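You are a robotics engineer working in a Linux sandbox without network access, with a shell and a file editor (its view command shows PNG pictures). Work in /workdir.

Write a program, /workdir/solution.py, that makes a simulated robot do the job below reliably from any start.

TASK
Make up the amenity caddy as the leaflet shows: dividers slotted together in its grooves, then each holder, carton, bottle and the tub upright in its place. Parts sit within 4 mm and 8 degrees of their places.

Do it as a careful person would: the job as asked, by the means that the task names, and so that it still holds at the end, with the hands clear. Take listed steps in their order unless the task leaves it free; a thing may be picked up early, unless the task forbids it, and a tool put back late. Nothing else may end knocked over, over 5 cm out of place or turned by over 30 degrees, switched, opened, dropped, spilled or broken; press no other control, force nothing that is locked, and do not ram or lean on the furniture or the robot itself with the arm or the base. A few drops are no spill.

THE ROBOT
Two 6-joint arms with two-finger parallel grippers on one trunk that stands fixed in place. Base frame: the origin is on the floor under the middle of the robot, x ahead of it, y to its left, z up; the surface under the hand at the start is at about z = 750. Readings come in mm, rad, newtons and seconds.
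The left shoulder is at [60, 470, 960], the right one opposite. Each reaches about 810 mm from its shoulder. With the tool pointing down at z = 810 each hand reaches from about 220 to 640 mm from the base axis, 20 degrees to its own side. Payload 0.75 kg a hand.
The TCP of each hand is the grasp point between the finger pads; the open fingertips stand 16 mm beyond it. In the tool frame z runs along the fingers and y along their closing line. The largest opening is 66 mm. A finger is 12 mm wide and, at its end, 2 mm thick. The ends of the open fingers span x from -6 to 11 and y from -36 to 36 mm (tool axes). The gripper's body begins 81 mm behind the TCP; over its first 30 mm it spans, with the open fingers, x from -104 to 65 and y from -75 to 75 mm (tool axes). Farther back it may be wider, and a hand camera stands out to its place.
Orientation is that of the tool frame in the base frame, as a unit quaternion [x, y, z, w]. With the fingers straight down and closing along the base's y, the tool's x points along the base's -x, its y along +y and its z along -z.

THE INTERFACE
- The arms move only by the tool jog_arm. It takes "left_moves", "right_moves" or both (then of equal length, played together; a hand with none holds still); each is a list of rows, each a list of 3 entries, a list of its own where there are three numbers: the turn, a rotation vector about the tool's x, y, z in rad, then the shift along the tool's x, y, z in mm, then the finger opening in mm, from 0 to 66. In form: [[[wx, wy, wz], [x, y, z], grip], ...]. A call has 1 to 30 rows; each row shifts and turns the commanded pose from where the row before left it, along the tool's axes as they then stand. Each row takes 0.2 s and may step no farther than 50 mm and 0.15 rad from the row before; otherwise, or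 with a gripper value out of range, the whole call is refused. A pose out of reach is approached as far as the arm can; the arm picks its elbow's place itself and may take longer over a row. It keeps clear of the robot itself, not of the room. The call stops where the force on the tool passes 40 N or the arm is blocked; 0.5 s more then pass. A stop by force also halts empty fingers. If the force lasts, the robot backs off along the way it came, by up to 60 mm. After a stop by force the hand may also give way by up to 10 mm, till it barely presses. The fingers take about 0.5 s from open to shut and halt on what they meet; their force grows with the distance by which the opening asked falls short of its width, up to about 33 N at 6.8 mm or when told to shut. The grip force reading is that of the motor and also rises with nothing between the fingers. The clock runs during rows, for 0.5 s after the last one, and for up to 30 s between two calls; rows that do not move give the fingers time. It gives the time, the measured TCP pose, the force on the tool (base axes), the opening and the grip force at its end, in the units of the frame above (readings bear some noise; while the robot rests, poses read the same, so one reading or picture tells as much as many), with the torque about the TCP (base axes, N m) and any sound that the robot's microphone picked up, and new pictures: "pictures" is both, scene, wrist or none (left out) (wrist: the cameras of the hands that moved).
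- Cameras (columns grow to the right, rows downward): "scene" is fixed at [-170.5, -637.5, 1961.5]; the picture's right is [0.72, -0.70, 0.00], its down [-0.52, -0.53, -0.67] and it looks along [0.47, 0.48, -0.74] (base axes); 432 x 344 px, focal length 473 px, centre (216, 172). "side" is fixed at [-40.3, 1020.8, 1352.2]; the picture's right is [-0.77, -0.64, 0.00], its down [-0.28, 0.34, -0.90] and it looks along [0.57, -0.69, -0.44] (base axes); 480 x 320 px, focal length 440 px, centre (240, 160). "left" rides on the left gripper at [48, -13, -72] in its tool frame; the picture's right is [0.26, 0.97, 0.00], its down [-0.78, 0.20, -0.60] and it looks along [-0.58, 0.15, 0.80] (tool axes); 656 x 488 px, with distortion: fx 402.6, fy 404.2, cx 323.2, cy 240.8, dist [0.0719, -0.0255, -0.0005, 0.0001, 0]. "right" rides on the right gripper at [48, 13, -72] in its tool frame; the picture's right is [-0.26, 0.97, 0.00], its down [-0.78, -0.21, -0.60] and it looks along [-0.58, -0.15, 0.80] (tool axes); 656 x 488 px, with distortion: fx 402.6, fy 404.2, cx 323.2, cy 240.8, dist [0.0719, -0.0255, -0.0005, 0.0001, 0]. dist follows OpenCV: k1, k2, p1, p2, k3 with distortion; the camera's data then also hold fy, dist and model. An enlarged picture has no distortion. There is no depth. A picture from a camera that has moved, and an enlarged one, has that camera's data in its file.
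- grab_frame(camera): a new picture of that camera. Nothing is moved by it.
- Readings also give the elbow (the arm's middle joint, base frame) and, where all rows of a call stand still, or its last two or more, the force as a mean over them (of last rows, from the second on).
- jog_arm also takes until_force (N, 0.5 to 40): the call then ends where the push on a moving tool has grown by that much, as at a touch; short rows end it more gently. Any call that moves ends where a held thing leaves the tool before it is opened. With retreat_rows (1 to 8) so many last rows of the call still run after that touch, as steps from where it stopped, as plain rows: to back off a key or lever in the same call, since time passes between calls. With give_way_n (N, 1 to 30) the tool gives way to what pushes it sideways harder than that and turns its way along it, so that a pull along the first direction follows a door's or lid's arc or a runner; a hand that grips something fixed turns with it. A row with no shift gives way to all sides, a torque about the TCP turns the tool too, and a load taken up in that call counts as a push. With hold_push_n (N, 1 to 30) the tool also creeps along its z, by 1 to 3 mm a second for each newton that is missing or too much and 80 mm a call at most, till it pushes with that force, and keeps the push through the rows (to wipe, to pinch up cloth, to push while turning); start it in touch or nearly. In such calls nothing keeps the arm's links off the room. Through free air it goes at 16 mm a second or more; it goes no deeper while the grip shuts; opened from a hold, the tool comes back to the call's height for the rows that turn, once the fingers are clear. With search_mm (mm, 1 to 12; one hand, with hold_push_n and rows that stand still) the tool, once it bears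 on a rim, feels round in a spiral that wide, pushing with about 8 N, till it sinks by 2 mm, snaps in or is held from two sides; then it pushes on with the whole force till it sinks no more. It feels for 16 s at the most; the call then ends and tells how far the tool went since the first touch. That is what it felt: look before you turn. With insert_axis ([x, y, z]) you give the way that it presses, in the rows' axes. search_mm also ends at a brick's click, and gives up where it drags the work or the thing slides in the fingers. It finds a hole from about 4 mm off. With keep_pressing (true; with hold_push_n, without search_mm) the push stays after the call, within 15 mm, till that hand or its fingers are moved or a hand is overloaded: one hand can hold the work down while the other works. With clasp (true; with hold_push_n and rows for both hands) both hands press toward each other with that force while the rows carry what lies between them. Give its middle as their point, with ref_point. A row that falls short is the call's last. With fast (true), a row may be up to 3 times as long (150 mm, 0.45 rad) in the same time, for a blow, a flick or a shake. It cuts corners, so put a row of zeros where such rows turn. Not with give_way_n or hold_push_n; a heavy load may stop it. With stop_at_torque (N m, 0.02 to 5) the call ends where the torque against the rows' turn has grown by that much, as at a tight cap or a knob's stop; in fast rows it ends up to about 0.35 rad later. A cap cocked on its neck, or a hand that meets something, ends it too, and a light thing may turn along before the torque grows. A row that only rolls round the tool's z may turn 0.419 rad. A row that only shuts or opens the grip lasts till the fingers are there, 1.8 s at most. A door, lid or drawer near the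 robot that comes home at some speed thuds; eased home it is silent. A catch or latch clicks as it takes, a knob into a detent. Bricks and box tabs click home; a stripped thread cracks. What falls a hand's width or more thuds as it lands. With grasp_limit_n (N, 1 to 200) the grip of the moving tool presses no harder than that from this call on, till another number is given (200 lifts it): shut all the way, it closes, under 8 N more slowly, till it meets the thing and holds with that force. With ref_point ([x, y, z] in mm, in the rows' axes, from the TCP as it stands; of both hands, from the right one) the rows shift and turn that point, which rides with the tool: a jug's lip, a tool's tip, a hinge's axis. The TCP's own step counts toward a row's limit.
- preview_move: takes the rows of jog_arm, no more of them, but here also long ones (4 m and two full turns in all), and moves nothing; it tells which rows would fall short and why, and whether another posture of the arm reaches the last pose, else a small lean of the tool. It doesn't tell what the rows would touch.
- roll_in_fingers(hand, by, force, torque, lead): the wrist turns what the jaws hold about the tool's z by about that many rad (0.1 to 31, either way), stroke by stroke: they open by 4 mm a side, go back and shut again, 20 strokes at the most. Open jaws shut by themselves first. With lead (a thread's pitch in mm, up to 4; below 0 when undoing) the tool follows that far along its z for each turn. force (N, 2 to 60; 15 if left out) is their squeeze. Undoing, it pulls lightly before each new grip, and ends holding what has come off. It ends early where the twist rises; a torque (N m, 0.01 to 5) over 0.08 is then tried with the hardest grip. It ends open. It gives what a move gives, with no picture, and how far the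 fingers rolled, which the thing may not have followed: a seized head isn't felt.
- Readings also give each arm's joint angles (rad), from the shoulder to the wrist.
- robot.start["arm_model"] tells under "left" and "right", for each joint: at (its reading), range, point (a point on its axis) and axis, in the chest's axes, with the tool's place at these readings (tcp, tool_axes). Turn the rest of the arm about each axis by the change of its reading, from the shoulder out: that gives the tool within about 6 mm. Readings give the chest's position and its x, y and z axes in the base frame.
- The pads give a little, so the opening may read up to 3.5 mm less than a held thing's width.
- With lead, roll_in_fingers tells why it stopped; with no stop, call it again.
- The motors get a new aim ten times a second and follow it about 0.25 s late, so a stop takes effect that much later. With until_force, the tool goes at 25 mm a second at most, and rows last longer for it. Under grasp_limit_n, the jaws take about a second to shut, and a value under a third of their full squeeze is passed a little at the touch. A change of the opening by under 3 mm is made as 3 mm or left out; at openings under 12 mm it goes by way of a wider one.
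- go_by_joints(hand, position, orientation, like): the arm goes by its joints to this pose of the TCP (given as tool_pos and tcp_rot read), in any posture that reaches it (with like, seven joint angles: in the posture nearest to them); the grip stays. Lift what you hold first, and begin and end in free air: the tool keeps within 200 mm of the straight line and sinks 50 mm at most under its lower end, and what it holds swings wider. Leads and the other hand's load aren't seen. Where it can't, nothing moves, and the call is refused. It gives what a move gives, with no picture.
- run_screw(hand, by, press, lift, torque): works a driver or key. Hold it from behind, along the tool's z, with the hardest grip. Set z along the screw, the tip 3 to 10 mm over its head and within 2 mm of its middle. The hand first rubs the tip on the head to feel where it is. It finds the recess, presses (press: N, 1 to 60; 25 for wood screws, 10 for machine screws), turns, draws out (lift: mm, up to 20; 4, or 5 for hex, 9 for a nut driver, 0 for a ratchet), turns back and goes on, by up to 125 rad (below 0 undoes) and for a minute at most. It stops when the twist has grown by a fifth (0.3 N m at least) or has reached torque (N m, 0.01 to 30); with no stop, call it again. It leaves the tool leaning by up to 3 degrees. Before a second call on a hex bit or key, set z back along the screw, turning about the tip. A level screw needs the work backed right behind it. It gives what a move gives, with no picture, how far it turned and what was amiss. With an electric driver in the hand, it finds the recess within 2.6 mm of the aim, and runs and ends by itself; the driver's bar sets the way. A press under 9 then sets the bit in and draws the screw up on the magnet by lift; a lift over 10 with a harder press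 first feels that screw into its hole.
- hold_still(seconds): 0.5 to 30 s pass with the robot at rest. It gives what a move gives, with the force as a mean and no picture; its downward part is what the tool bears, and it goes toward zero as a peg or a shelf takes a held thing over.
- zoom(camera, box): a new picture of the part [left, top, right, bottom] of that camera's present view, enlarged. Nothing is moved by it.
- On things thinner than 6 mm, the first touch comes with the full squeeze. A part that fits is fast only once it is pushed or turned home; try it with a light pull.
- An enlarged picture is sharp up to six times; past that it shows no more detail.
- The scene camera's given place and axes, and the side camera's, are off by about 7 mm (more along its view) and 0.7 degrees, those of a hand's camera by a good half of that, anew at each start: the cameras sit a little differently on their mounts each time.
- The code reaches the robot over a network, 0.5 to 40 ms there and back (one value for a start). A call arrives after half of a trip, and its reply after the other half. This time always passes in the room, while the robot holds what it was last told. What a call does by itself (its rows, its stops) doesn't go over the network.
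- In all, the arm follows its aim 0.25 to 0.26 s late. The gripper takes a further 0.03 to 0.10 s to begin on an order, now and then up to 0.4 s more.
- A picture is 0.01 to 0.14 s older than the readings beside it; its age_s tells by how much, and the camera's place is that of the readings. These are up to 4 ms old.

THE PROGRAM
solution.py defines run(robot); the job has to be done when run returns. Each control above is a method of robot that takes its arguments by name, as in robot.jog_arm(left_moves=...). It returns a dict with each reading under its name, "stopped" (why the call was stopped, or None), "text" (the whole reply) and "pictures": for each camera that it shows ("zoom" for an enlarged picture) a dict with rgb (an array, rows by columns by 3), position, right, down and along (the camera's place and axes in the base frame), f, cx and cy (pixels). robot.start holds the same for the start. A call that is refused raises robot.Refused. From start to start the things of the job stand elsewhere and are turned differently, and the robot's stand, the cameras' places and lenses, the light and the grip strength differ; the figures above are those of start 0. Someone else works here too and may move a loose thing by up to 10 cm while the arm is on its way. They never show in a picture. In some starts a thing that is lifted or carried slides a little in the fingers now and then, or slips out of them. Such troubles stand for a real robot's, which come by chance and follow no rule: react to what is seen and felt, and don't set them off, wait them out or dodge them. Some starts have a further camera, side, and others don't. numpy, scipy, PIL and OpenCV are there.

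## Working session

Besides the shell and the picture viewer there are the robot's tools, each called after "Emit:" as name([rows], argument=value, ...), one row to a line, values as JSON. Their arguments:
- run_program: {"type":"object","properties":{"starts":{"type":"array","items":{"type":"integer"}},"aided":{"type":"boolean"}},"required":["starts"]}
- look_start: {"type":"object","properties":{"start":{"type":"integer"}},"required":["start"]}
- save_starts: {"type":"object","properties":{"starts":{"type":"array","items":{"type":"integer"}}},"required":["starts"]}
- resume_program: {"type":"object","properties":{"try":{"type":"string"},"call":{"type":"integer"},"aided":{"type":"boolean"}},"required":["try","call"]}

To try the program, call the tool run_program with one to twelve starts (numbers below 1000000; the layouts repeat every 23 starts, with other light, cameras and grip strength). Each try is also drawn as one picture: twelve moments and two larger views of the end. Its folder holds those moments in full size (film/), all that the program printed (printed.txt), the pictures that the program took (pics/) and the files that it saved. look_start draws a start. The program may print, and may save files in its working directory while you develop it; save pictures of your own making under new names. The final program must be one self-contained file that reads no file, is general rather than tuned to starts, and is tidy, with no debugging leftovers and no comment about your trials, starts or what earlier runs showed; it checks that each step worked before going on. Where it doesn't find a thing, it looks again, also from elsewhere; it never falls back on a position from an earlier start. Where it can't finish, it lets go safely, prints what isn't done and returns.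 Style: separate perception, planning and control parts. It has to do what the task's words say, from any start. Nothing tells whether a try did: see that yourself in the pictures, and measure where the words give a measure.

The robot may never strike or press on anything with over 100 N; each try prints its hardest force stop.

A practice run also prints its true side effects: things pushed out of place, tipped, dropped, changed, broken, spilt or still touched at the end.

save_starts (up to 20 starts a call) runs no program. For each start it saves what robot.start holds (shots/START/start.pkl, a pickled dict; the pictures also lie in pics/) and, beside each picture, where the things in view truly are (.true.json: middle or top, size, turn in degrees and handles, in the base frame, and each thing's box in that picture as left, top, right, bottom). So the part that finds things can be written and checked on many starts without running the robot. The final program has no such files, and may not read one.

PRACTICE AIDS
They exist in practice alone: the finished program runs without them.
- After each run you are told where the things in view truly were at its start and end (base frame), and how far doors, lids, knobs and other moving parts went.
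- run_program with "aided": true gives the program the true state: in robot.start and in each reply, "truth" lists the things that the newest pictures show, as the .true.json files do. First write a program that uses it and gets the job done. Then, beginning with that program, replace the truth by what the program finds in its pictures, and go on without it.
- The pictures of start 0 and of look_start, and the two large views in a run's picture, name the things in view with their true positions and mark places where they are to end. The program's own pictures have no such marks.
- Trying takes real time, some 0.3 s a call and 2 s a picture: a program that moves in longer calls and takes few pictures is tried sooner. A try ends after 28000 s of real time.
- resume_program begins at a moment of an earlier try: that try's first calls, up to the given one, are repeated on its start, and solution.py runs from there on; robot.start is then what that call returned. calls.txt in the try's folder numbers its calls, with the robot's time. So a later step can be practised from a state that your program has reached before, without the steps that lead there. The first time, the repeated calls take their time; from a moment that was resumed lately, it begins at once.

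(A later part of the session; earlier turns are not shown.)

```bash
cd /workdir && cat src/c_vision.py
```

```text
# ======================================================================================
# Perception, part 1: what one picture tells
# ======================================================================================

# A colour is (log R/G, log B/G, log lightness) in a picture balanced on the table.
# paint: the mean colour and its spread, first on faces that look up, then on the sides
PAINTS = {
    'table': [(0.135, -0.30, -0.10), (0.025, 0.04, 0.28), (0.135, -0.30, -0.10), (0.025, 0.04, 0.28)],
    'wood': [(0.155, -0.38, 0.18), (0.025, 0.04, 0.16), (0.20, -0.46, -0.67), (0.035, 0.055, 0.32)],
    'bore': [(0.24, -0.54, -1.00), (0.04, 0.08, 0.25), (0.24, -0.54, -1.00), (0.04, 0.08, 0.25)],
    'grey': [(-0.04, -0.02, 0.06), (0.025, 0.03, 0.17), (-0.02, -0.09, -0.63), (0.07, 0.10, 0.26)],
    'floor': [(-0.03, -0.02, -0.15), (0.025, 0.04, 0.40), (-0.02, -0.09, -0.63), (0.07, 0.10, 0.26)],
    'groove': [(-0.08, -0.02, -1.10), (0.07, 0.07, 0.45), (-0.08, -0.02, -1.40), (0.07, 0.07, 0.45)],
    'label': [(0.22, -0.80, -0.50), (0.05, 0.14, 0.25), (0.22, -0.80, -0.50), (0.05, 0.14, 0.25)],
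    'brown': [(0.17, -0.13, -0.85), (0.04, 0.055, 0.27), (0.22, -0.24, -1.20), (0.045, 0.07, 0.30)],
    'black': [(0.02, -0.05, -1.40), (0.10, 0.12, 0.35), (0.05, -0.10, -1.70), (0.10, 0.15, 0.35)],
    'white': [(0.02, -0.07, 0.43), (0.025, 0.03, 0.13), (0.03, -0.06, -0.14), (0.045, 0.05, 0.29)],
    'yellow': [(0.15, -0.85, 0.24), (0.025, 0.08, 0.14), (0.19, -1.05, -0.42), (0.035, 0.11, 0.33)],
    'orange': [(0.57, -0.80, -0.12), (0.04, 0.09, 0.15), (0.60, -1.05, -0.80), (0.06, 0.22, 0.33)],
    'pink': [(0.42, 0.11, 0.20), (0.03, 0.04, 0.14), (0.47, 0.13, -0.48), (0.06, 0.06, 0.32)],
    'purple': [(0.27, 0.47, 0.03), (0.03, 0.05, 0.15), (0.31, 0.39, -0.90), (0.08, 0.13, 0.35)],
    'blue': [(-0.37, 0.40, -0.12), (0.045, 0.045, 0.14), (-0.35, 0.37, -0.63), (0.09, 0.08, 0.26)],
    'teal': [(-0.63, -0.01, -0.37), (0.09, 0.035, 0.16), (-0.86, 0.02, -1.10), (0.19, 0.055, 0.31)],
    'gloss': [(-0.55, -0.03, -0.65), (0.20, 0.05, 0.30), (-0.75, 0.00, -1.00), (0.22, 0.06, 0.31)],
    'sheen': [(-0.25, -0.14, -0.80), (0.15, 0.08, 0.33), (-0.25, -0.14, -0.80), (0.15, 0.08, 0.33)],
    'green': [(-0.68, -0.43, -0.44), (0.05, 0.045, 0.14), (-0.80, -0.46, -1.05), (0.11, 0.08, 0.29)],
}
# Each paint has two rows in these tables: its top and its side.
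TONE_OF = {paint: 2 * index for index, paint in enumerate(PAINTS)}
TONE_MEANS, TONE_SPREADS = np.array(list(PAINTS.values()), np.float32).reshape(-1, 2, 3).transpose(1, 0, 2)

EDGE_ERROR, SWELL, INDEPENDENT_EDGES = 0.5, 0.3, 25
SHADOW, HAND_SHADOW = 0.35, 0.95

Edges = namedtuple('Edges', 'pixels normals means spreads shadows weights slopes swells')
Sighting = namedtuple('Sighting', 'twist information quality count')


def colour_of(rgb):
    rgb = np.maximum(rgb, 0) + np.float32(4)
    logs = np.log(rgb)
    return np.stack([logs[..., 0] - logs[..., 1], logs[..., 2] - logs[..., 1], np.log(rgb.sum(-1) / 390)], -1)


def likeness(colours, mean, spreads, shadow=0.0):
    """Near 1 for colours within the spreads of the mean, or darker by a shadow, falling toward 0 farther off."""
    offsets = colours - mean
    offsets[..., 2] -= np.clip(offsets[..., 2], -shadow, 0)
    return 1 / (1 + (((offsets / spreads) ** 2).sum(-1) / 14) ** 2)


class View:
    """A picture and its camera. pose starts as the robot reads it and is then corrected."""

    def __init__(self, picture, gains):
        self.rgb = cv2.GaussianBlur(picture['rgb'].astype(np.float32), (0, 0), 0.7) * gains
        self.size = np.array(self.rgb.shape[1::-1])
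        axes = np.column_stack([picture['right'], picture['down'], picture['along']])
        self.pose = frame(Rotation.from_matrix(axes).as_matrix(), picture['position'])
        self.focal = np.array([picture['f'], picture.get('fy', picture['f'])], float)
        self.centre = np.array([picture['cx'], picture['cy']]) - 0.5
        self.dist = np.array(picture.get('dist', np.zeros(5)), float)

    @property
    def eye(self):
        return self.pose[:3, 3]

    def distorted(self, flat):
        k1, k2, p1, p2, k3 = self.dist
        x, y = flat[..., 0], flat[..., 1]
        r = np.minimum(x * x + y * y, 1.5)
        gain = 1 + r * (k1 + r * (k2 + r * k3))
        return np.stack([x * gain + 2 * p1 * x * y + p2 * (r + 2 * x * x),
                         y * gain + p1 * (r + 2 * y * y) + 2 * p2 * x * y], -1)

    def project(self, points):
        local = (points - self.eye) @ self.pose[:3, :3]
        flat = local[..., :2] / np.maximum(local[..., 2:], 1e-3)
        return self.distorted(np.clip(flat, -20, 20)) * self.focal + self.centre

    def rays(self, pixels):
        seen = flat = (pixels - self.centre) / self.focal
        for _ in range(4):
            flat = flat + seen - self.distorted(flat)
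        return unit(np.c_[flat, np.ones(len(flat))] @ self.pose[:3, :3].T)

    def grid(self, step):
        """The middles of square cells that cover the picture."""
        return np.dstack(np.meshgrid(*(np.arange(step / 2, size, step) for size in self.size)))

    def shows(self, pixels, margin=3):
        return ((pixels >= margin) & (pixels < self.size - 1 - margin)).all(-1)

    def colours(self, pixels):
        """Colours at a table (rows by columns by 2) of pixel places."""
        pixels = pixels.astype(np.float32)
        return cv2.remap(self.rgb, pixels[..., 0], pixels[..., 1], cv2.INTER_CUBIC, borderMode=cv2.BORDER_REPLICATE)


def white_balance(picture):
    """Gains that give the table its standard colour. It is the commonest light colour where its top may show."""
    view = View(picture, 1)
    pixels = view.grid(12).reshape(-1, 2)
    rays = view.rays(pixels)
    x, y, _ = (view.eye + rays * (TABLE - view.eye[2]) / rays[:, 2:]).T
    rgb = view.colours(pixels[None])[0][(x > 200) & (x < 650) & (np.abs(y) < 560)]
    tints, lightness = colour_of(rgb)[:, :2], colour_of(rgb)[:, 2]
    alike = (np.abs(tints[:, None] - tints) < (0.04, 0.06)).all(-1) & (lightness > np.percentile(lightness, 90) - 0.7)
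    return np.float32((150, 131, 95)) / np.median(rgb[alike[alike.sum(1).argmax()]], axis=0)


def cast(eye, rays, bodies):
    """For each ray: how far it gets, the index of the body that it meets (or -1) and the tone there."""
    depth, met = np.full(len(rays), np.inf), np.full(len(rays), -1)
    tones = np.full(len(rays), TONE_OF['table'])
    for index, body in enumerate(bodies):
        rotation = body.pose[:3, :3]
        origin, local = (eye - body.pose[:3, 3]) @ rotation, rays @ rotation
        toward = body.shape.centre - origin
        nearest = np.maximum(local @ toward, 0)
        near = np.flatnonzero(toward @ toward - nearest ** 2 < (body.shape.radius + body.grown) ** 2)
        for solid in body.shape.solids if len(near) else ():
            reach, face = solid.hit(origin, local[near], body.grown)
            first = (reach < depth[near]) & (reach > 0)
            depth[near[first]], met[near[first]] = reach[first], index
            normals = solid.normals[face[first]]
            grazing = (solid.paint == 'gloss') & ((normals * local[near[first]]).sum(1) > -0.28)
            tones[near[first]] = (np.where(grazing, TONE_OF['sheen'], TONE_OF[solid.paint or body.paint])
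                                  + (normals @ rotation[2] < 0.7))
    return depth, met, tones


def edge_points(shape, eye, step):
    """Points and tangents along a shape's edges as seen from eye, all in the shape's frame."""
    lines = list(shape.lines)
    for radius, bottom, top in shape.flanks:
        off = np.arccos(min(radius / max(np.hypot(*eye[:2]), 1e-6), 1))
        for angle in np.arctan2(eye[1], eye[0]) + np.array([-off, off]) if off else ():
            side = radius * np.array([np.cos(angle), np.sin(angle), 0])
            lines.append((side + Z * bottom, side + Z * top))
    points, tangents = [], []
    for start, end in lines:
        length = np.linalg.norm(end - start)
        count = max(int(length / step), 1)
        points.append(start + np.outer((np.arange(count) + 0.5) / count, end - start))
        tangents.append(np.tile((end - start) / length, (count, 1)))
    for radius, z, x in shape.rings:
        ring = circle(radius, z, x, max(int(2 * np.pi * radius / step), 16))
        points.append(ring)
        tangents.append(np.cross(Z, ring - (x, 0, z)) / radius)
    return np.concatenate(points), np.concatenate(tangents)


def trace(view, body, others, pivot):
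    """The edges that a body should show, with the colours to expect on its own side and beyond.

    slopes tell by how many pixels each moves along its normal under a twist about the pivot.
    """
    eye = carry(inverse(body.pose), view.eye)
    pixel = max(np.linalg.norm(eye - body.shape.centre), 80) / view.focal[0]
    points, tangents = edge_points(body.shape, eye, min(7 * pixel, 5))
    points, tangents = carry(body.pose, points), tangents @ body.pose[:3, :3].T
    pixels = view.project(points)
    length = np.linalg.norm(view.project(points + 0.01 * tangents) - pixels, axis=1) / 0.01 * pixel
    spaced = np.diff(np.floor(np.cumsum(np.minimum(1.4 * length, 1))), prepend=0) > 0
    inside = view.shows(pixels, 6) & spaced & (length > 0.2)
    points, tangents, pixels = points[inside], tangents[inside], pixels[inside]
    gradient = np.stack([view.project(points + 0.01 * axis) - pixels for axis in np.eye(3)], -1) / 0.01
    along = np.einsum('nij,nj->ni', gradient, tangents)
    normals = unit(along[:, ::-1] * (1, -1))
    bodies = [body] + others
    rays = np.concatenate([unit(points - view.eye)] + [view.rays(pixels + s * 2 * normals) for s in (-1, 1)])
    depth, met, tones = (a.reshape(3, -1) for a in cast(view.eye, rays, bodies))
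    distance = np.linalg.norm(points - view.eye, axis=1)
    veiled = np.array([b.grown > 0 for b in bodies] + [False])[met[1:]] & (depth[1:] < distance + 25)
    keep = (depth[0] > distance - 0.3) & (met[1:] == 0).any(0) & ~veiled.any(0)
    means, spreads = TONE_MEANS[tones[1:]], TONE_SPREADS[tones[1:]]
    means[..., 2] -= 0.22 * ((depth[1:] > distance + 10) & (met[1:] >= 0) & (tones[1:] % 2 == 0))
    flip = (met[2] == 0) & ((met[1] != 0) | (means[1, :, 2] > means[0, :, 2]))
    normals[flip] *= -1
    means[:, flip], spreads[:, flip] = means[::-1, flip], spreads[::-1, flip]
    difference = means[0] - means[1]
    weights = np.clip(np.linalg.norm(difference / np.hypot(*spreads), axis=1) / 2, 0.2, 1)
    spreads = np.sqrt(spreads ** 2 + (0.15 * difference) ** 2 + (0.01 * np.exp(-means[..., 2:])) ** 2)
    pull = np.einsum('ni,nij->nj', normals, gradient)
    slopes = np.c_[np.cross(points - pivot, pull), pull]
    swells = np.hypot(SWELL, body.shape.give * np.linalg.norm(pull, axis=1))
    shadows = np.interp(distance, (150, 260), (HAND_SHADOW, SHADOW))
    columns = pixels, normals, means.transpose(1, 0, 2), spreads.transpose(1, 0, 2), shadows, weights, slopes, swells
    return Edges(*(column[keep] for column in columns))


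def edge_weight(edges):
    """What one edge point counts for. Neighbours share their errors, so a long outline tells no more than a few."""
    return min(1, INDEPENDENT_EDGES / (edges.weights.sum() + 1e-6)) / EDGE_ERROR ** 2


def edge_evidence(view, edges, reach):
    """Across each edge, pixel by pixel within reach: how much it looks like that edge (0 to 1), and where exactly."""
    offsets = np.arange(-reach - 3, reach + 4)
    places = edges.pixels[:, None] + offsets[:, None] * edges.normals[:, None]
    along = (edges.normals[:, ::-1] * (1, -1))[:, None]
    rgb = np.mean([view.colours(places + s * along) for s in (-2, 0, 2)], axis=0)
    size = np.linalg.norm(gaussian_filter1d(rgb, 0.8, axis=1, order=1), axis=2)
    before, here, after = size[:, 2:-4], size[:, 3:-3], size[:, 4:-2]
    rows, columns = np.nonzero((here >= before) & (here > after) & view.shows(places[:, 3:-3]))
    inner = colour_of((rgb[rows, columns] + rgb[rows, columns + 1]) / 2)
    outer = colour_of((rgb[rows, columns + 5] + rgb[rows, columns + 6]) / 2)
    means, spreads, shadows = edges.means[rows], edges.spreads[rows], edges.shadows[rows]
    expected = means[:, 0] - means[:, 1]
    way = expected / (spreads ** 2).sum(1)
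    share = ((inner - outer) * way).sum(1) / ((expected * way).sum(1) + 1e-6)
    agreement = np.where(edges.weights[rows] > 0.25, np.clip(share / 0.45, 0.05, 1), 0.5)
    contrast = here[rows, columns] / (np.linalg.norm(rgb[rows, columns + 3], axis=1) + 40)
    strength = np.zeros(here.shape)
    strength[rows, columns] = (agreement * contrast ** 2 / (contrast ** 2 + 0.02 ** 2)
                               * (0.05 + 0.95 * likeness(inner, means[:, 0], spreads[:, 0], shadows))
                               * (0.40 + 0.60 * likeness(outer, means[:, 1], spreads[:, 1], shadows)))
    bend = np.minimum(before - 2 * here + after, -1e-6)
    return strength, offsets[3:-3] + np.clip(0.5 * (before - after) / bend, -0.5, 0.5)


def best_guesses(edges, strength, places, covariance, slack, wanted, count=200):
    """Distinct twists that explain many edges, from guesses built by matching one edge after another."""
    rng = np.random.default_rng(0)
    slopes, reach = edges.slopes, strength.shape[1] // 2
    twists, doubts = np.zeros((count, 6)), np.tile(covariance, (count, 1, 1))
    guesses, promise = np.arange(count), strength.max(1) ** 2 + 1e-6
    for _ in range(9):
        offered = rng.choice(len(slopes), (count, 8), p=promise / promise.sum())
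        variances = ((slopes[offered] @ doubts) * slopes[offered]).sum(2)
        picked = offered[guesses, variances.argmax(1)]
        slope, variance = slopes[picked], variances.max(1) + slack ** 2
        misses = places[picked] - (slope * twists).sum(1)[:, None]
        odds = strength[picked] ** 2 * np.exp(-0.5 * misses ** 2 / variance[:, None])
        choice = (np.log(odds + 1e-30) + rng.gumbel(size=odds.shape)).argmax(1)
        lean = np.einsum('gij,gj->gi', doubts, slope) * (odds[guesses, choice] > 0.002)[:, None]
        twists += lean * (misses[guesses, choice] / variance)[:, None]
        doubts -= lean[:, :, None] * lean[:, None, :] / variance[:, None, None]
    twists[0] = 0
    tolerant = gaussian_filter1d(maximum_filter1d(strength, 2 * int(slack) + 1, axis=1), slack / 2, axis=1)
    moves = twists @ slopes.T
    scores = tolerant[np.arange(len(slopes)), np.clip(np.rint(moves).astype(int) + reach, 0, 2 * reach)].sum(1)
    scores -= 0.5 * (np.linalg.solve(covariance, twists.T).T * twists).sum(1)
    chosen = []
    while len(chosen) < wanted and np.isfinite(scores.max()):
        chosen.append(twists[scores.argmax()])
        scores[np.abs(moves - moves[scores.argmax()]).max(1) < 2.5 * slack] = -np.inf
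    return chosen


def polish(edges, strength, places, twist, mean, covariance, slack):
    """Robust least squares on the nearest good edges. Gives the twist, its information and each edge's match.

    A seventh unknown takes up how blur or a dent makes the whole outline swell or shrink.
    """
    slopes, rows = np.c_[edges.slopes, edges.swells], np.arange(len(strength))
    prior, state = block_diag(np.linalg.inv(covariance), 1), np.r_[twist, 0]
    for width in np.geomspace(2 * slack, 1.2, 7):
        misses = places - (slopes @ state)[:, None]
        matches = strength * np.exp(-0.5 * (misses / width) ** 2)
        best = matches.argmax(1)
        match = matches[rows, best]
        weights = match / (1 + (misses[rows, best] / (0.6 * width)) ** 2) * edge_weight(edges)
        information = (slopes.T * weights) @ slopes
        state = np.linalg.solve(information + prior, slopes.T @ (weights * places[rows, best]) + prior[:, :6] @ mean)
    shared = np.outer(information[6, :6], information[6, :6]) / (information[6, 6] + prior[6, 6])
    return state[:6], information[:6, :6] - shared, match


def fits(view, body, others, covariance, start, doubt, wanted):
    """One round of fitting about a start: for each of some twists, its sighting and the doubt that is left."""
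    body = body._replace(pose=nudged(body.pose, start))
    edges = trace(view, body, others, body.pose[:3, 3])
    if edges.weights.sum() < 8:
        return []
    sigma = np.sqrt(((edges.slopes @ doubt) * edges.slopes).sum(1).max())
    slack = float(np.clip(sigma / 6, 1, 3.5))
    strength, places = edge_evidence(view, edges, int(np.clip(3 * sigma + 3, 6, 90)))
    results = []
    for step in best_guesses(edges, strength, places, doubt, slack, wanted) if sigma > 1.5 else [np.zeros(6)]:
        step, information, match = polish(edges, strength, places, step, -start, covariance, slack)
        quality = edges.weights @ np.minimum(match / 0.5, 1) / edges.weights.sum()
        moved = np.abs(edges.slopes @ step).max()
        left = np.linalg.inv(np.linalg.inv(covariance) + information / INDEPENDENT_EDGES / (1 + moved / 4) ** 2)
        twist = np.r_[turn_of(spin(step[:3]) @ spin(start[:3])), step[3:] + start[3:]]
        results.append((Sighting(twist, information, quality, edges.weights.sum()), left if moved > 1.5 else None))
    return results


def locate(view, body, others, covariance):
    """The twist, within the covariance, that fits a body's edges to the picture. None if little of it can show."""
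    covariance = covariance + spread(1e-4, 0.02)
    best, best_score = None, -np.inf
    for sighting, doubt in fits(view, body, others, covariance, np.zeros(6), covariance, 3):
        expected = 0.75 * sighting.count
        for _ in range(4):
            again = [] if doubt is None else fits(view, body, others, covariance, sighting.twist, doubt, 1)
            if again:
                sighting, doubt = again[0]
        sighting = sighting._replace(quality=sighting.quality * min(sighting.count / expected, 1))
        score = sighting.quality - 0.3 * sighting.twist @ np.linalg.solve(covariance, sighting.twist) / sighting.count
        if score > best_score:
            best, best_score = sighting, score
        if best_score > 0.85:
            break
    return best


def compare(view, first, second, others):
    """Sample a picture where two bodies would look different.

    Gives the points that the first would show, how much better it suits each (-1 to 1) and a sample's area.
    """
    corners = view.project(np.concatenate([carry(body.pose, body.shape.corners) for body in (first, second)]))
    low, high = np.clip([corners.min(0), corners.max(0)], 2, view.size - 3)
    step = max(np.sqrt(np.prod(high - low) / 15000), 1)
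    pixels = np.dstack(np.meshgrid(*(np.arange(a, b + 1, step) for a, b in zip(low, high)))).reshape(-1, 2)
    rays = view.rays(pixels)
    (depth, met, tones), (_, rival_met, rival_tones) = (cast(view.eye, rays, [body] + others)
                                                        for body in (first, second))
    veiled = np.array([False] + [body.grown > 0 for body in others] + [False])
    telling = (tones != rival_tones) & ~veiled[met] & ~veiled[rival_met]
    if not telling.any():
        return np.zeros((0, 3)), np.zeros(0), 0.0
    colours = colour_of(view.colours(pixels[None, telling])[0])
    suits = [likeness(colours, TONE_MEANS[t[telling]], TONE_SPREADS[t[telling]], SHADOW) for t in (tones, rival_tones)]
    return view.eye + rays[telling] * np.minimum(depth[telling, None], 1e4), suits[0] - suits[1], step ** 2


def preference(view, first, second, others):
    """By about how many pixels the picture suits the first body better than the second."""
    _, gains, area = compare(view, first, second, others)
    return gains.sum() * area


def fills_its_outline(view, body, others):
    """Whether the picture suits a body better than it suits what would show without it."""
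    return preference(view, body, body._replace(shape=SPECK), others) > 0


def has_gap(view, body, others):
    """Whether what lies behind a body shows across a stretch of its length, as between two things in a row."""
    points, gains, _ = compare(view, body, body._replace(shape=SPECK), others)
    along = carry(inverse(body.pose), points)[:, 0]
    stretches = (gains[np.abs(along - middle) < 12] for middle in np.linspace(-0.3, 0.3, 31) * body.shape.size[0])
    return any(len(stretch) > 20 and stretch.mean() < -0.3 for stretch in stretches)


def likely_places(view, shape, paint, floor, veils, count=6):
    """Upright poses at which a thing's top face matches the picture, mapped onto the plane of that face."""
    cell, half = 2.0, int(np.hypot(*shape.size[:2]) / 4) + 6
    xs, ys = np.meshgrid(np.arange(150, 760, cell), np.arange(-700, 760, cell))
    points = np.dstack([xs, ys, np.full(xs.shape, floor + shape.size[2])])
    pixels = view.project(points)
    tone = TONE_OF[paint]
    match = likeness(colour_of(view.colours(pixels)), TONE_MEANS[tone], TONE_SPREADS[tone] * (1, 1, 1.3)) - 0.5
    seen = view.shows(pixels) & ((points - view.eye) @ view.pose[:3, 2] > 0)
    if not seen.any():
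        return []
    coarse = view.grid(8)
    veiled = cast(view.eye, view.rays(coarse.reshape(-1, 2)), veils)[1].reshape(coarse.shape[:2]) >= 0
    spots = np.minimum(pixels[seen].astype(int) // 8, np.array(veiled.shape[::-1]) - 1)
    seen[seen] = ~veiled[spots[:, 1], spots[:, 0]]
    window = tuple(slice(where.min(), where.max() + 1) for where in np.nonzero(seen))
    match, points = np.where(seen, match, 0).astype(np.float32)[window], points[window]
    us, vs = np.meshgrid(*[np.arange(-half, half + 1) * cell] * 2)
    grid = np.dstack([us, vs, np.full(us.shape, shape.corners[:, 2].max() - 0.05)])
    best, best_yaw = np.full(match.shape, -1.0), np.zeros(match.shape)
    step = 2.5 * DEG if shape is CADDY else min(10 * DEG, max(shape.size[1], 8) / shape.size[0] / 2)
    for yaw in np.arange(0, np.pi, step) if shape.period else [0.0]:
        local = grid @ spin(Z * yaw)
        outside = shape.hull.distance(local)
        top = outside < 0.3
        for bore in (solid for solid in shape.solids if solid.paint == 'bore'):
            top &= bore.distance(local) > 0
        around = ~top & (outside < 8)
        if shape is CADDY:
            top &= outside > -CADDY_WALL
        kernel = (top / top.sum() - around / around.sum()).astype(np.float32)
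        score = cv2.filter2D(match, -1, kernel, borderType=cv2.BORDER_CONSTANT)
        best_yaw[score > best], best = yaw, np.maximum(score, best)
    poses = []
    while len(poses) < count and best.max() > 0.15:
        spot = np.unravel_index(best.argmax(), best.shape)
        poses.append(upright((*points[spot][:2], floor), best_yaw[spot]))
        best[np.linalg.norm(points - points[spot], axis=2) < max(12, shape.size[0] / 4)] = -1
    return poses
```

```bash
cd /workdir && cat src/d_belief.py
```

```text
# ======================================================================================
# Perception, part 2: what all pictures tell together
# ======================================================================================

ARM_BIAS, ARM_SWAY, CAMERA_MOUNT = spread(2.5 * DEG, 6), spread(0.7 * DEG, 2.5), spread(0.35 * DEG, 4)
SWAY_LENGTH = 300.0
STANDING = spread(np.array([0.2, 0.2, 4]) * DEG, (7, 7, 0.3))
TOPPLED = spread(np.array([20, 7, 5]) * DEG, 7)
SEATED = spread(0.5 * DEG, (0.8, 0.8, 0.3))
NUDGED = spread(np.array([0.3, 0.3, 1.5]) * DEG, (2, 2, 0.5))
SWIVELLED, SLID = spread(np.array([0.7, 3.5, 0.7]) * DEG, (1.5, 0.3, 1.5)), spread(0, (2.5, 0.2, 2.5))
END_FOR_END, HALF_TURNS = upright((0, 0, 0), np.pi), np.pi * np.array([0 * Z, Z, X, Y])
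SURE_FIT, GOOD_FIT, POOR_FIT, ENOUGH_EDGES = 0.78, 0.55, 0.4, 14


class Belief:
    """A Kalman filter over the things' poses, the cameras' mounts and the errors of the arms' readings.

    Each pose is kept in the frame of its parent: the base (None), a hand or another thing. An
    arm's error is a fixed bias plus a sway that changes as the arm moves.
    """

    def __init__(self, readings, cameras):
        keys = [(hand, kind) for hand in HANDS for kind in ('bias', 'sway', 'camera')] + list(THINGS)
        self.slots = {key: slice(6 * index, 6 * index + 6) for index, key in enumerate(keys)}
        self.covariance = np.zeros((6 * len(keys), 6 * len(keys)))
        self.poses, self.parents, self.errors, self.facing, self.seated = {}, {}, {}, {}, set()
        self.readings, self.swayed_at = dict(readings), dict(readings)
        self.openings = dict.fromkeys(HANDS, WIDEST)
        for hand in HANDS:
            self.put((hand, 'camera'), inverse(readings[hand]) @ cameras[hand], CAMERA_MOUNT, hand)
            for kind, doubt in (('bias', ARM_BIAS), ('sway', ARM_SWAY)):
                self.errors[hand, kind] = np.zeros(6)
                self.loosen((hand, kind), doubt)

    def put(self, key, pose, doubt, parent=None):
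        self.poses[key], self.parents[key] = pose, parent
        self.covariance[self.slots[key]] = self.covariance[:, self.slots[key]] = 0
        self.loosen(key, doubt)

    def seat(self, name, parent, pose):
        self.put(name, pose, SEATED, parent)
        self.seated.add(name)

    def forget(self, name):
        self.poses.pop(name, None)
        self.facing.pop(name, None)
        self.seated.discard(name)

    def loosen(self, key, doubt):
        self.covariance[self.slots[key], self.slots[key]] += doubt

    def sway(self, hand):
        """Let an arm's error change by as much as the way since its last picture allows."""
        moved = twist_between(self.swayed_at[hand], self.readings[hand])
        kept = np.exp(-(moved[3:] @ moved[3:] + 400 ** 2 * moved[:3] @ moved[:3]) / SWAY_LENGTH ** 2)
        slot = self.slots[hand, 'sway']
        self.errors[hand, 'sway'] *= kept
        self.covariance[slot] *= kept
        self.covariance[:, slot] *= kept
        self.loosen((hand, 'sway'), ARM_SWAY * (1 - kept ** 2) + spread(0.05 * DEG, 0.15))
        self.swayed_at[hand] = self.readings[hand]

    def error(self, hand):
        return self.errors[hand, 'bias'] + self.errors[hand, 'sway']

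    def as_read(self, hand, tool):
        """The reading at which the tool truly has this pose."""
        return nudged(tool, -self.error(hand))

    def pose(self, key):
        """Where a hand's tool, a camera or a thing is in the base frame."""
        if key in HANDS:
            return nudged(self.readings[key], self.error(key))
        return self.poses[key] if self.parents[key] is None else self.pose(self.parents[key]) @ self.poses[key]

    def slopes(self, key):
        """How that pose's twist follows from the filter's state."""
        slopes = np.zeros((6, len(self.covariance)))
        if key in HANDS:
            slopes[:, self.slots[key, 'bias']] = slopes[:, self.slots[key, 'sway']] = np.eye(6)
        elif self.parents[key] is None:
            slopes[:, self.slots[key]] = np.eye(6)
        else:
            parent = self.pose(self.parents[key])
            slopes = lever(self.pose(key)[:3, 3] - parent[:3, 3]) @ self.slopes(self.parents[key])
            slopes[:, self.slots[key]] = np.kron(np.eye(2), parent[:3, :3])
        return slopes

    def slopes_from(self, key, observer):
        return self.slopes(key) - lever(self.pose(key)[:3, 3] - self.pose(observer)[:3, 3]) @ self.slopes(observer)

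    def doubt_from(self, key, observer):
        slopes = self.slopes_from(key, observer)
        return slopes @ self.covariance @ slopes.T

    def knows(self, key):
        return key is None or key in HANDS or key in self.poses and self.knows(self.parents[key])

    def known(self):
        return [name for name in THINGS if self.knows(name)]

    def loose(self):
        """The known things that stand by themselves."""
        return [name for name in self.known() if self.parents[name] is None]

    def stands(self, name):
        return self.pose(name)[2, 2] > 0.95

    def is_bare(self, name):
        """Whether a thing is the caddy with nothing in it, which shows its edges plainly."""
        return name == 'caddy' and not self.seated

    def load(self, hand):
        return next((name for name in self.known() if self.parents[name] == hand), None)

    def play(self, name):
        """How a thing may move when it is touched, in its parent's axes. A held one swivels between the pads."""
        if self.parents[name] not in HANDS:
            return NUDGED
        to_foot = lever(self.poses[name][:3, 3] - PAD)
        return to_foot @ SWIVELLED @ to_foot.T

    def slide(self, name):
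        """Take a held part to have slid through the fingers until they caught it again near its top."""
        pose, height = self.poses[name], THINGS[name][0].size[2]
        self.poses[name] = pose @ frame(place=Z * (carry(inverse(pose), PAD)[2] + 4 - height))
        self.loosen(name, 9 * self.play(name))

    def body(self, key):
        if key in HANDS:
            return Body(fingertips_shape(self.openings[key]), 'black', self.pose(key), 0)
        return Body(*THINGS[key], self.pose(key), 0)

    def bodies(self, but=()):
        return [self.body(name) for name in self.known() if name not in but]

    def veil(self, hand, tool=None):
        """A gripper as something that hides things."""
        pose = self.pose(hand) if tool is None else tool
        return Body(gripper_shape(round(self.openings[hand])), 'black', pose, 2)

    def surroundings(self, name):
        """What may hide a thing or lie behind it. Until the trays are found, a part is taken to stand on one."""
        if name in HANDS:
            return []
        bodies = self.bodies(but=[name]) + [self.veil(hand) for hand in HANDS] + [PLATFORM]
        if name in PARTS and not self.knows(TRAY_OF[name]):
            bodies.append(Body(TRAY_GROUND, 'brown', upright((*self.pose(name)[:2, 3], TABLE)), 0))
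        return bodies

    def shown(self, view, name):
        """Whether a thing's middle lies well inside a picture and near enough to be measured."""
        middle = carry(self.pose(name), THINGS[name][0].centre)
        return view.shows(view.project(middle), 25) and 0 < (middle - view.eye) @ view.pose[:3, 2] < 600

    def sight(self, view, hand, key, slack, turned=False):
        """Fit a thing to a picture, allowing it that slack (in its parent's axes) beyond the filter's doubt."""
        view.pose, body = self.pose((hand, 'camera')), self.body(key)
        body = body._replace(pose=body.pose @ END_FOR_END) if turned else body
        slack = in_axes(self.pose(self.parents[key]), slack) if self.parents.get(key) else slack
        return locate(view, body, self.surroundings(key), self.doubt_from(key, (hand, 'camera')) + slack)

    def absorb(self, hand, key, sighting, slack):
        """Correct everything by a sighting. One that the filter can't explain means that the thing has moved."""
        information, slopes = sighting.information, self.slopes_from(key, (hand, 'camera'))
        for moved in (False, True):
            weight = np.linalg.solve(np.eye(6) + information @ slopes @ self.covariance @ slopes.T, information)
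            if moved or key in HANDS or sighting.twist @ weight @ sighting.twist < 30:
                break
            self.loosen(key, 2 * slack)
        gain = self.covariance @ slopes.T @ weight
        change = gain @ sighting.twist
        self.covariance -= gain @ slopes @ self.covariance
        self.covariance = (self.covariance + self.covariance.T) / 2
        for other, slot in self.slots.items():
            if other in self.errors:
                self.errors[other] += change[slot]
            elif other in self.poses:
                self.poses[other] = nudged(self.poses[other], change[slot])

    def observe(self, view, hand, key, least=GOOD_FIT, widening=1):
        """Look for a known thing near its place: True if it is there, False if not, None if the view can't tell."""
        slack = np.zeros((6, 6)) if key in HANDS else self.play(key) * widening ** 2
        sighting = self.sight(view, hand, key, slack)
        if sighting is None or sighting.count < ENOUGH_EDGES * (1 + (widening > 1)):
            return None
        if sighting.quality < least:
            poor = GOOD_FIT if self.is_bare(key) and sighting.count > 7 * ENOUGH_EDGES else POOR_FIT
            return False if sighting.quality < poor else None
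        if key not in HANDS:
            self.loosen(key, self.play(key) / 400)
        self.absorb(hand, key, sighting, slack)
        return True

    def review(self, view, hand, wanted, steady=()):
        """Observe all that a picture shows, and search farther for wanted things that are free to move.

        Steady things can't have moved since they were last seen. Sure fits go first, so that a
        doubtful one can't mislead the rest.
        """
        view.pose = self.pose((hand, 'camera'))
        names = [name for name in dict.fromkeys([*wanted, *THINGS])
                 if self.knows(name) and (name in wanted or self.shown(view, name))]
        seen = dict.fromkeys(names)
        for least, name in itertools.product((SURE_FIT, GOOD_FIT), names):
            seen[name] = seen[name] or self.observe(view, hand, name, least, widening=name not in steady)
        free = set(wanted) - self.seated - set(steady)
        return {name: seen[name] or name in free and self.observe(view, hand, name, 0.7, 4) or seen[name]
                for name in names}

    def try_sliding(self, view, hand, name):
        """A divider or the empty caddy fits nearly as well slid along itself. Take the place that a picture prefers."""
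        along = np.r_[0, 0, 0, self.poses[name][:3, 0]] * THINGS[name][0].size[0] / 10
        slack = np.outer(along, along) + spread(0.2 * DEG, 0.3)
        for turned in (False, True) if name in DIVIDERS else (False,) * self.is_bare(name):
            fit, body = self.sight(view, hand, name, slack, turned), self.body(name)
            if fit and fit.quality > GOOD_FIT and np.linalg.norm(fit.twist[3:]) > 6:
                slid = body._replace(pose=nudged(body.pose @ (END_FOR_END if turned else np.eye(4)), fit.twist))
                if preference(view, slid, body, self.surroundings(name)) > 20:
                    self.loosen(name, slack)
                    self.absorb(hand, name, fit, slack)
                    self.facing.pop(name, None)

    def reconsider(self, view, hand, name):
        """Some things also fit nearly as well end for end or, once toppled, upside down."""
        self.try_sliding(view, hand, name)
        view.pose, body = self.pose((hand, 'camera')), self.body(name)
        turns = [body.shape.turned(turn) for turn in HALF_TURNS[:2 if self.stands(name) else 4]]
        evidence = self.facing.get(name, np.zeros(4))
        for index, turn in enumerate(turns[1:], 1):
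            evidence[index] += preference(view, body._replace(pose=body.pose @ turn), body, self.surroundings(name))
        best = evidence[:len(turns)].argmax()
        self.poses[name], self.facing[name] = self.poses[name] @ turns[best], evidence[np.arange(4) ^ best]

    def mistook_dividers(self, view):
        """Whether a picture shows that what was taken for the long divider is two short ones in a row."""
        name = DIVIDERS[0]
        return name in self.loose() and has_gap(view, self.body(name), self.surroundings(name))

    def retilt(self, looks, name):
        """One picture shows a toppled plate alike at two tilts. Take the one that suits all these looks.

        A look is a view and the thing's surroundings in it.
        """
        body, doubt = self.body(name), spread(2 * DEG, 4)

        def support(pose):
            sightings = [locate(view, body._replace(pose=pose), others, doubt) for view, others in looks]
            return sum(sighting.quality for sighting in sightings if sighting)

        tilts = [body.pose @ body.shape.turned(X * angle) for angle in np.arange(-72, 73, 8) * DEG]
        self.put(name, max(tilts, key=support), 4 * doubt)

    def point_away(self, name, place):
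        """A thing that tips over lands with its top away from the place where it stood."""
        body = self.body(name)
        away = unit(carry(body.pose, body.shape.centre)[:2] - place)
        if body.pose[:3, 2] @ (*away, 2) < 0:
            self.poses[name] = self.poses[name] @ body.shape.turned(X * np.pi)

    def covers(self, names, place):
        """Whether a place on the table lies within the outline of one of these things."""
        return any((np.abs(carry(inverse(body.pose), place)) < body.shape.extent)[:2].all()
                   for body in map(self.body, filter(self.knows, names)))

    def candidates(self, view, name, shape):
        """Poses at which a picture's colours suggest that a thing may stand, if it looks like that shape."""
        veils = [self.veil(hand) for hand in HANDS] + [PLATFORM] + (self.bodies(but=TRAYS) if name in TRAYS else [])
        others = self.bodies(but=TRAYS if name in PARTS else PARTS)
        stock = [self.pose(part)[:3, 3] for part in self.known() if TRAY_OF.get(part) == name]
        two_ended = shape.period > np.pi or shape is not THINGS[name][0]
        yaws = (0, np.pi / 2) if name in TRAYS else (0, np.pi) if two_ended else (0,)
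        for place in likely_places(view, shape, THINGS[name][1], TABLE + TRAY_FLOOR * (name in PARTS), veils):
            if overlaps(shape, place, others) or stock and np.linalg.norm(np.mean(stock, axis=0) - place[:3, 3]) > 110:
                continue
            if name in PARTS and all(map(self.knows, TRAYS)):
                place[2, 3] = TABLE + TRAY_FLOOR * self.covers(TRAYS, place[:3, 3])
            yield from (place @ upright((0, 0, 0), yaw) for yaw in yaws)

    def best_fit(self, view, hand, name, guesses):
        """Of some guesses (a pose and its doubt) the one that fits a picture best: the fit, its sighting, the guess."""
        best = 0, None, None
        for guess in guesses:
            self.put(name, *guess)
            sighting = self.sight(view, hand, name, NUDGED) if self.shown(view, name) else None
            if sighting and sighting.count >= ENOUGH_EDGES * (2 if name in PARTS else 5) and sighting.quality > best[0]:
                fitted = self.body(name)._replace(pose=nudged(guess[0], sighting.twist))
                if is_credible(view, fitted, self.surroundings(name)):
                    best = sighting.quality, sighting, guess
            if best[0] > 0.93:
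                break
        self.forget(name)
        return best

    def search(self, view, hand, name, may_have_fallen=False):
        """Look for a thing all over a picture. True if it is found."""
        view.pose, shape = self.pose((hand, 'camera')), THINGS[name][0]
        places, doubt = list(self.candidates(view, name, shape)), STANDING * (1 if name in PARTS else 4)
        quality, sighting, guess = self.best_fit(view, hand, name, [(place, doubt) for place in places])
        if may_have_fallen and quality < 0.88:
            guesses = [(place, in_axes(place, TOPPLED)) for place in places]
            for box, lying in ways_to_lie(shape):
                guesses += [(place @ lying, in_axes(place, TOPPLED)) for place in self.candidates(view, name, box)]
            fallen = self.best_fit(view, hand, name, guesses)
            if fallen[0] > max(quality + 0.05, 0.7):
                quality, sighting, guess = fallen
        if quality < (0.62 if name in PARTS else 0.7):
            return False
        self.put(name, guess[0], guess[1] + spread((0, 0, 30 * DEG * (shape.period > 0)), (200, 200, 0)))
        self.absorb(hand, name, sighting, NUDGED)
        if shape.period > np.pi or not self.stands(name):
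            self.reconsider(view, hand, name)
        return True


def overlaps(shape, pose, bodies, gap=4):
    """Whether a thing at this pose would share its room with one of the bodies."""
    probes = carry(pose, shape.centre + np.outer([-0.3, 0, 0.3], X * shape.size[0]))
    return any(body.shape.distance(carry(inverse(body.pose), probes)).min() < gap for body in bodies)


def is_credible(view, body, others):
    """Whether a body whose edges fit a picture is all there, and isn't a like one that is already known."""
    alike = [other for other in others if other.paint == body.paint]
    return (not overlaps(body.shape, body.pose, alike, 1) and fills_its_outline(view, body, others)
            and not (body.shape in (LONG_DIVIDER, SHORT_DIVIDER) and has_gap(view, body, others)))
```

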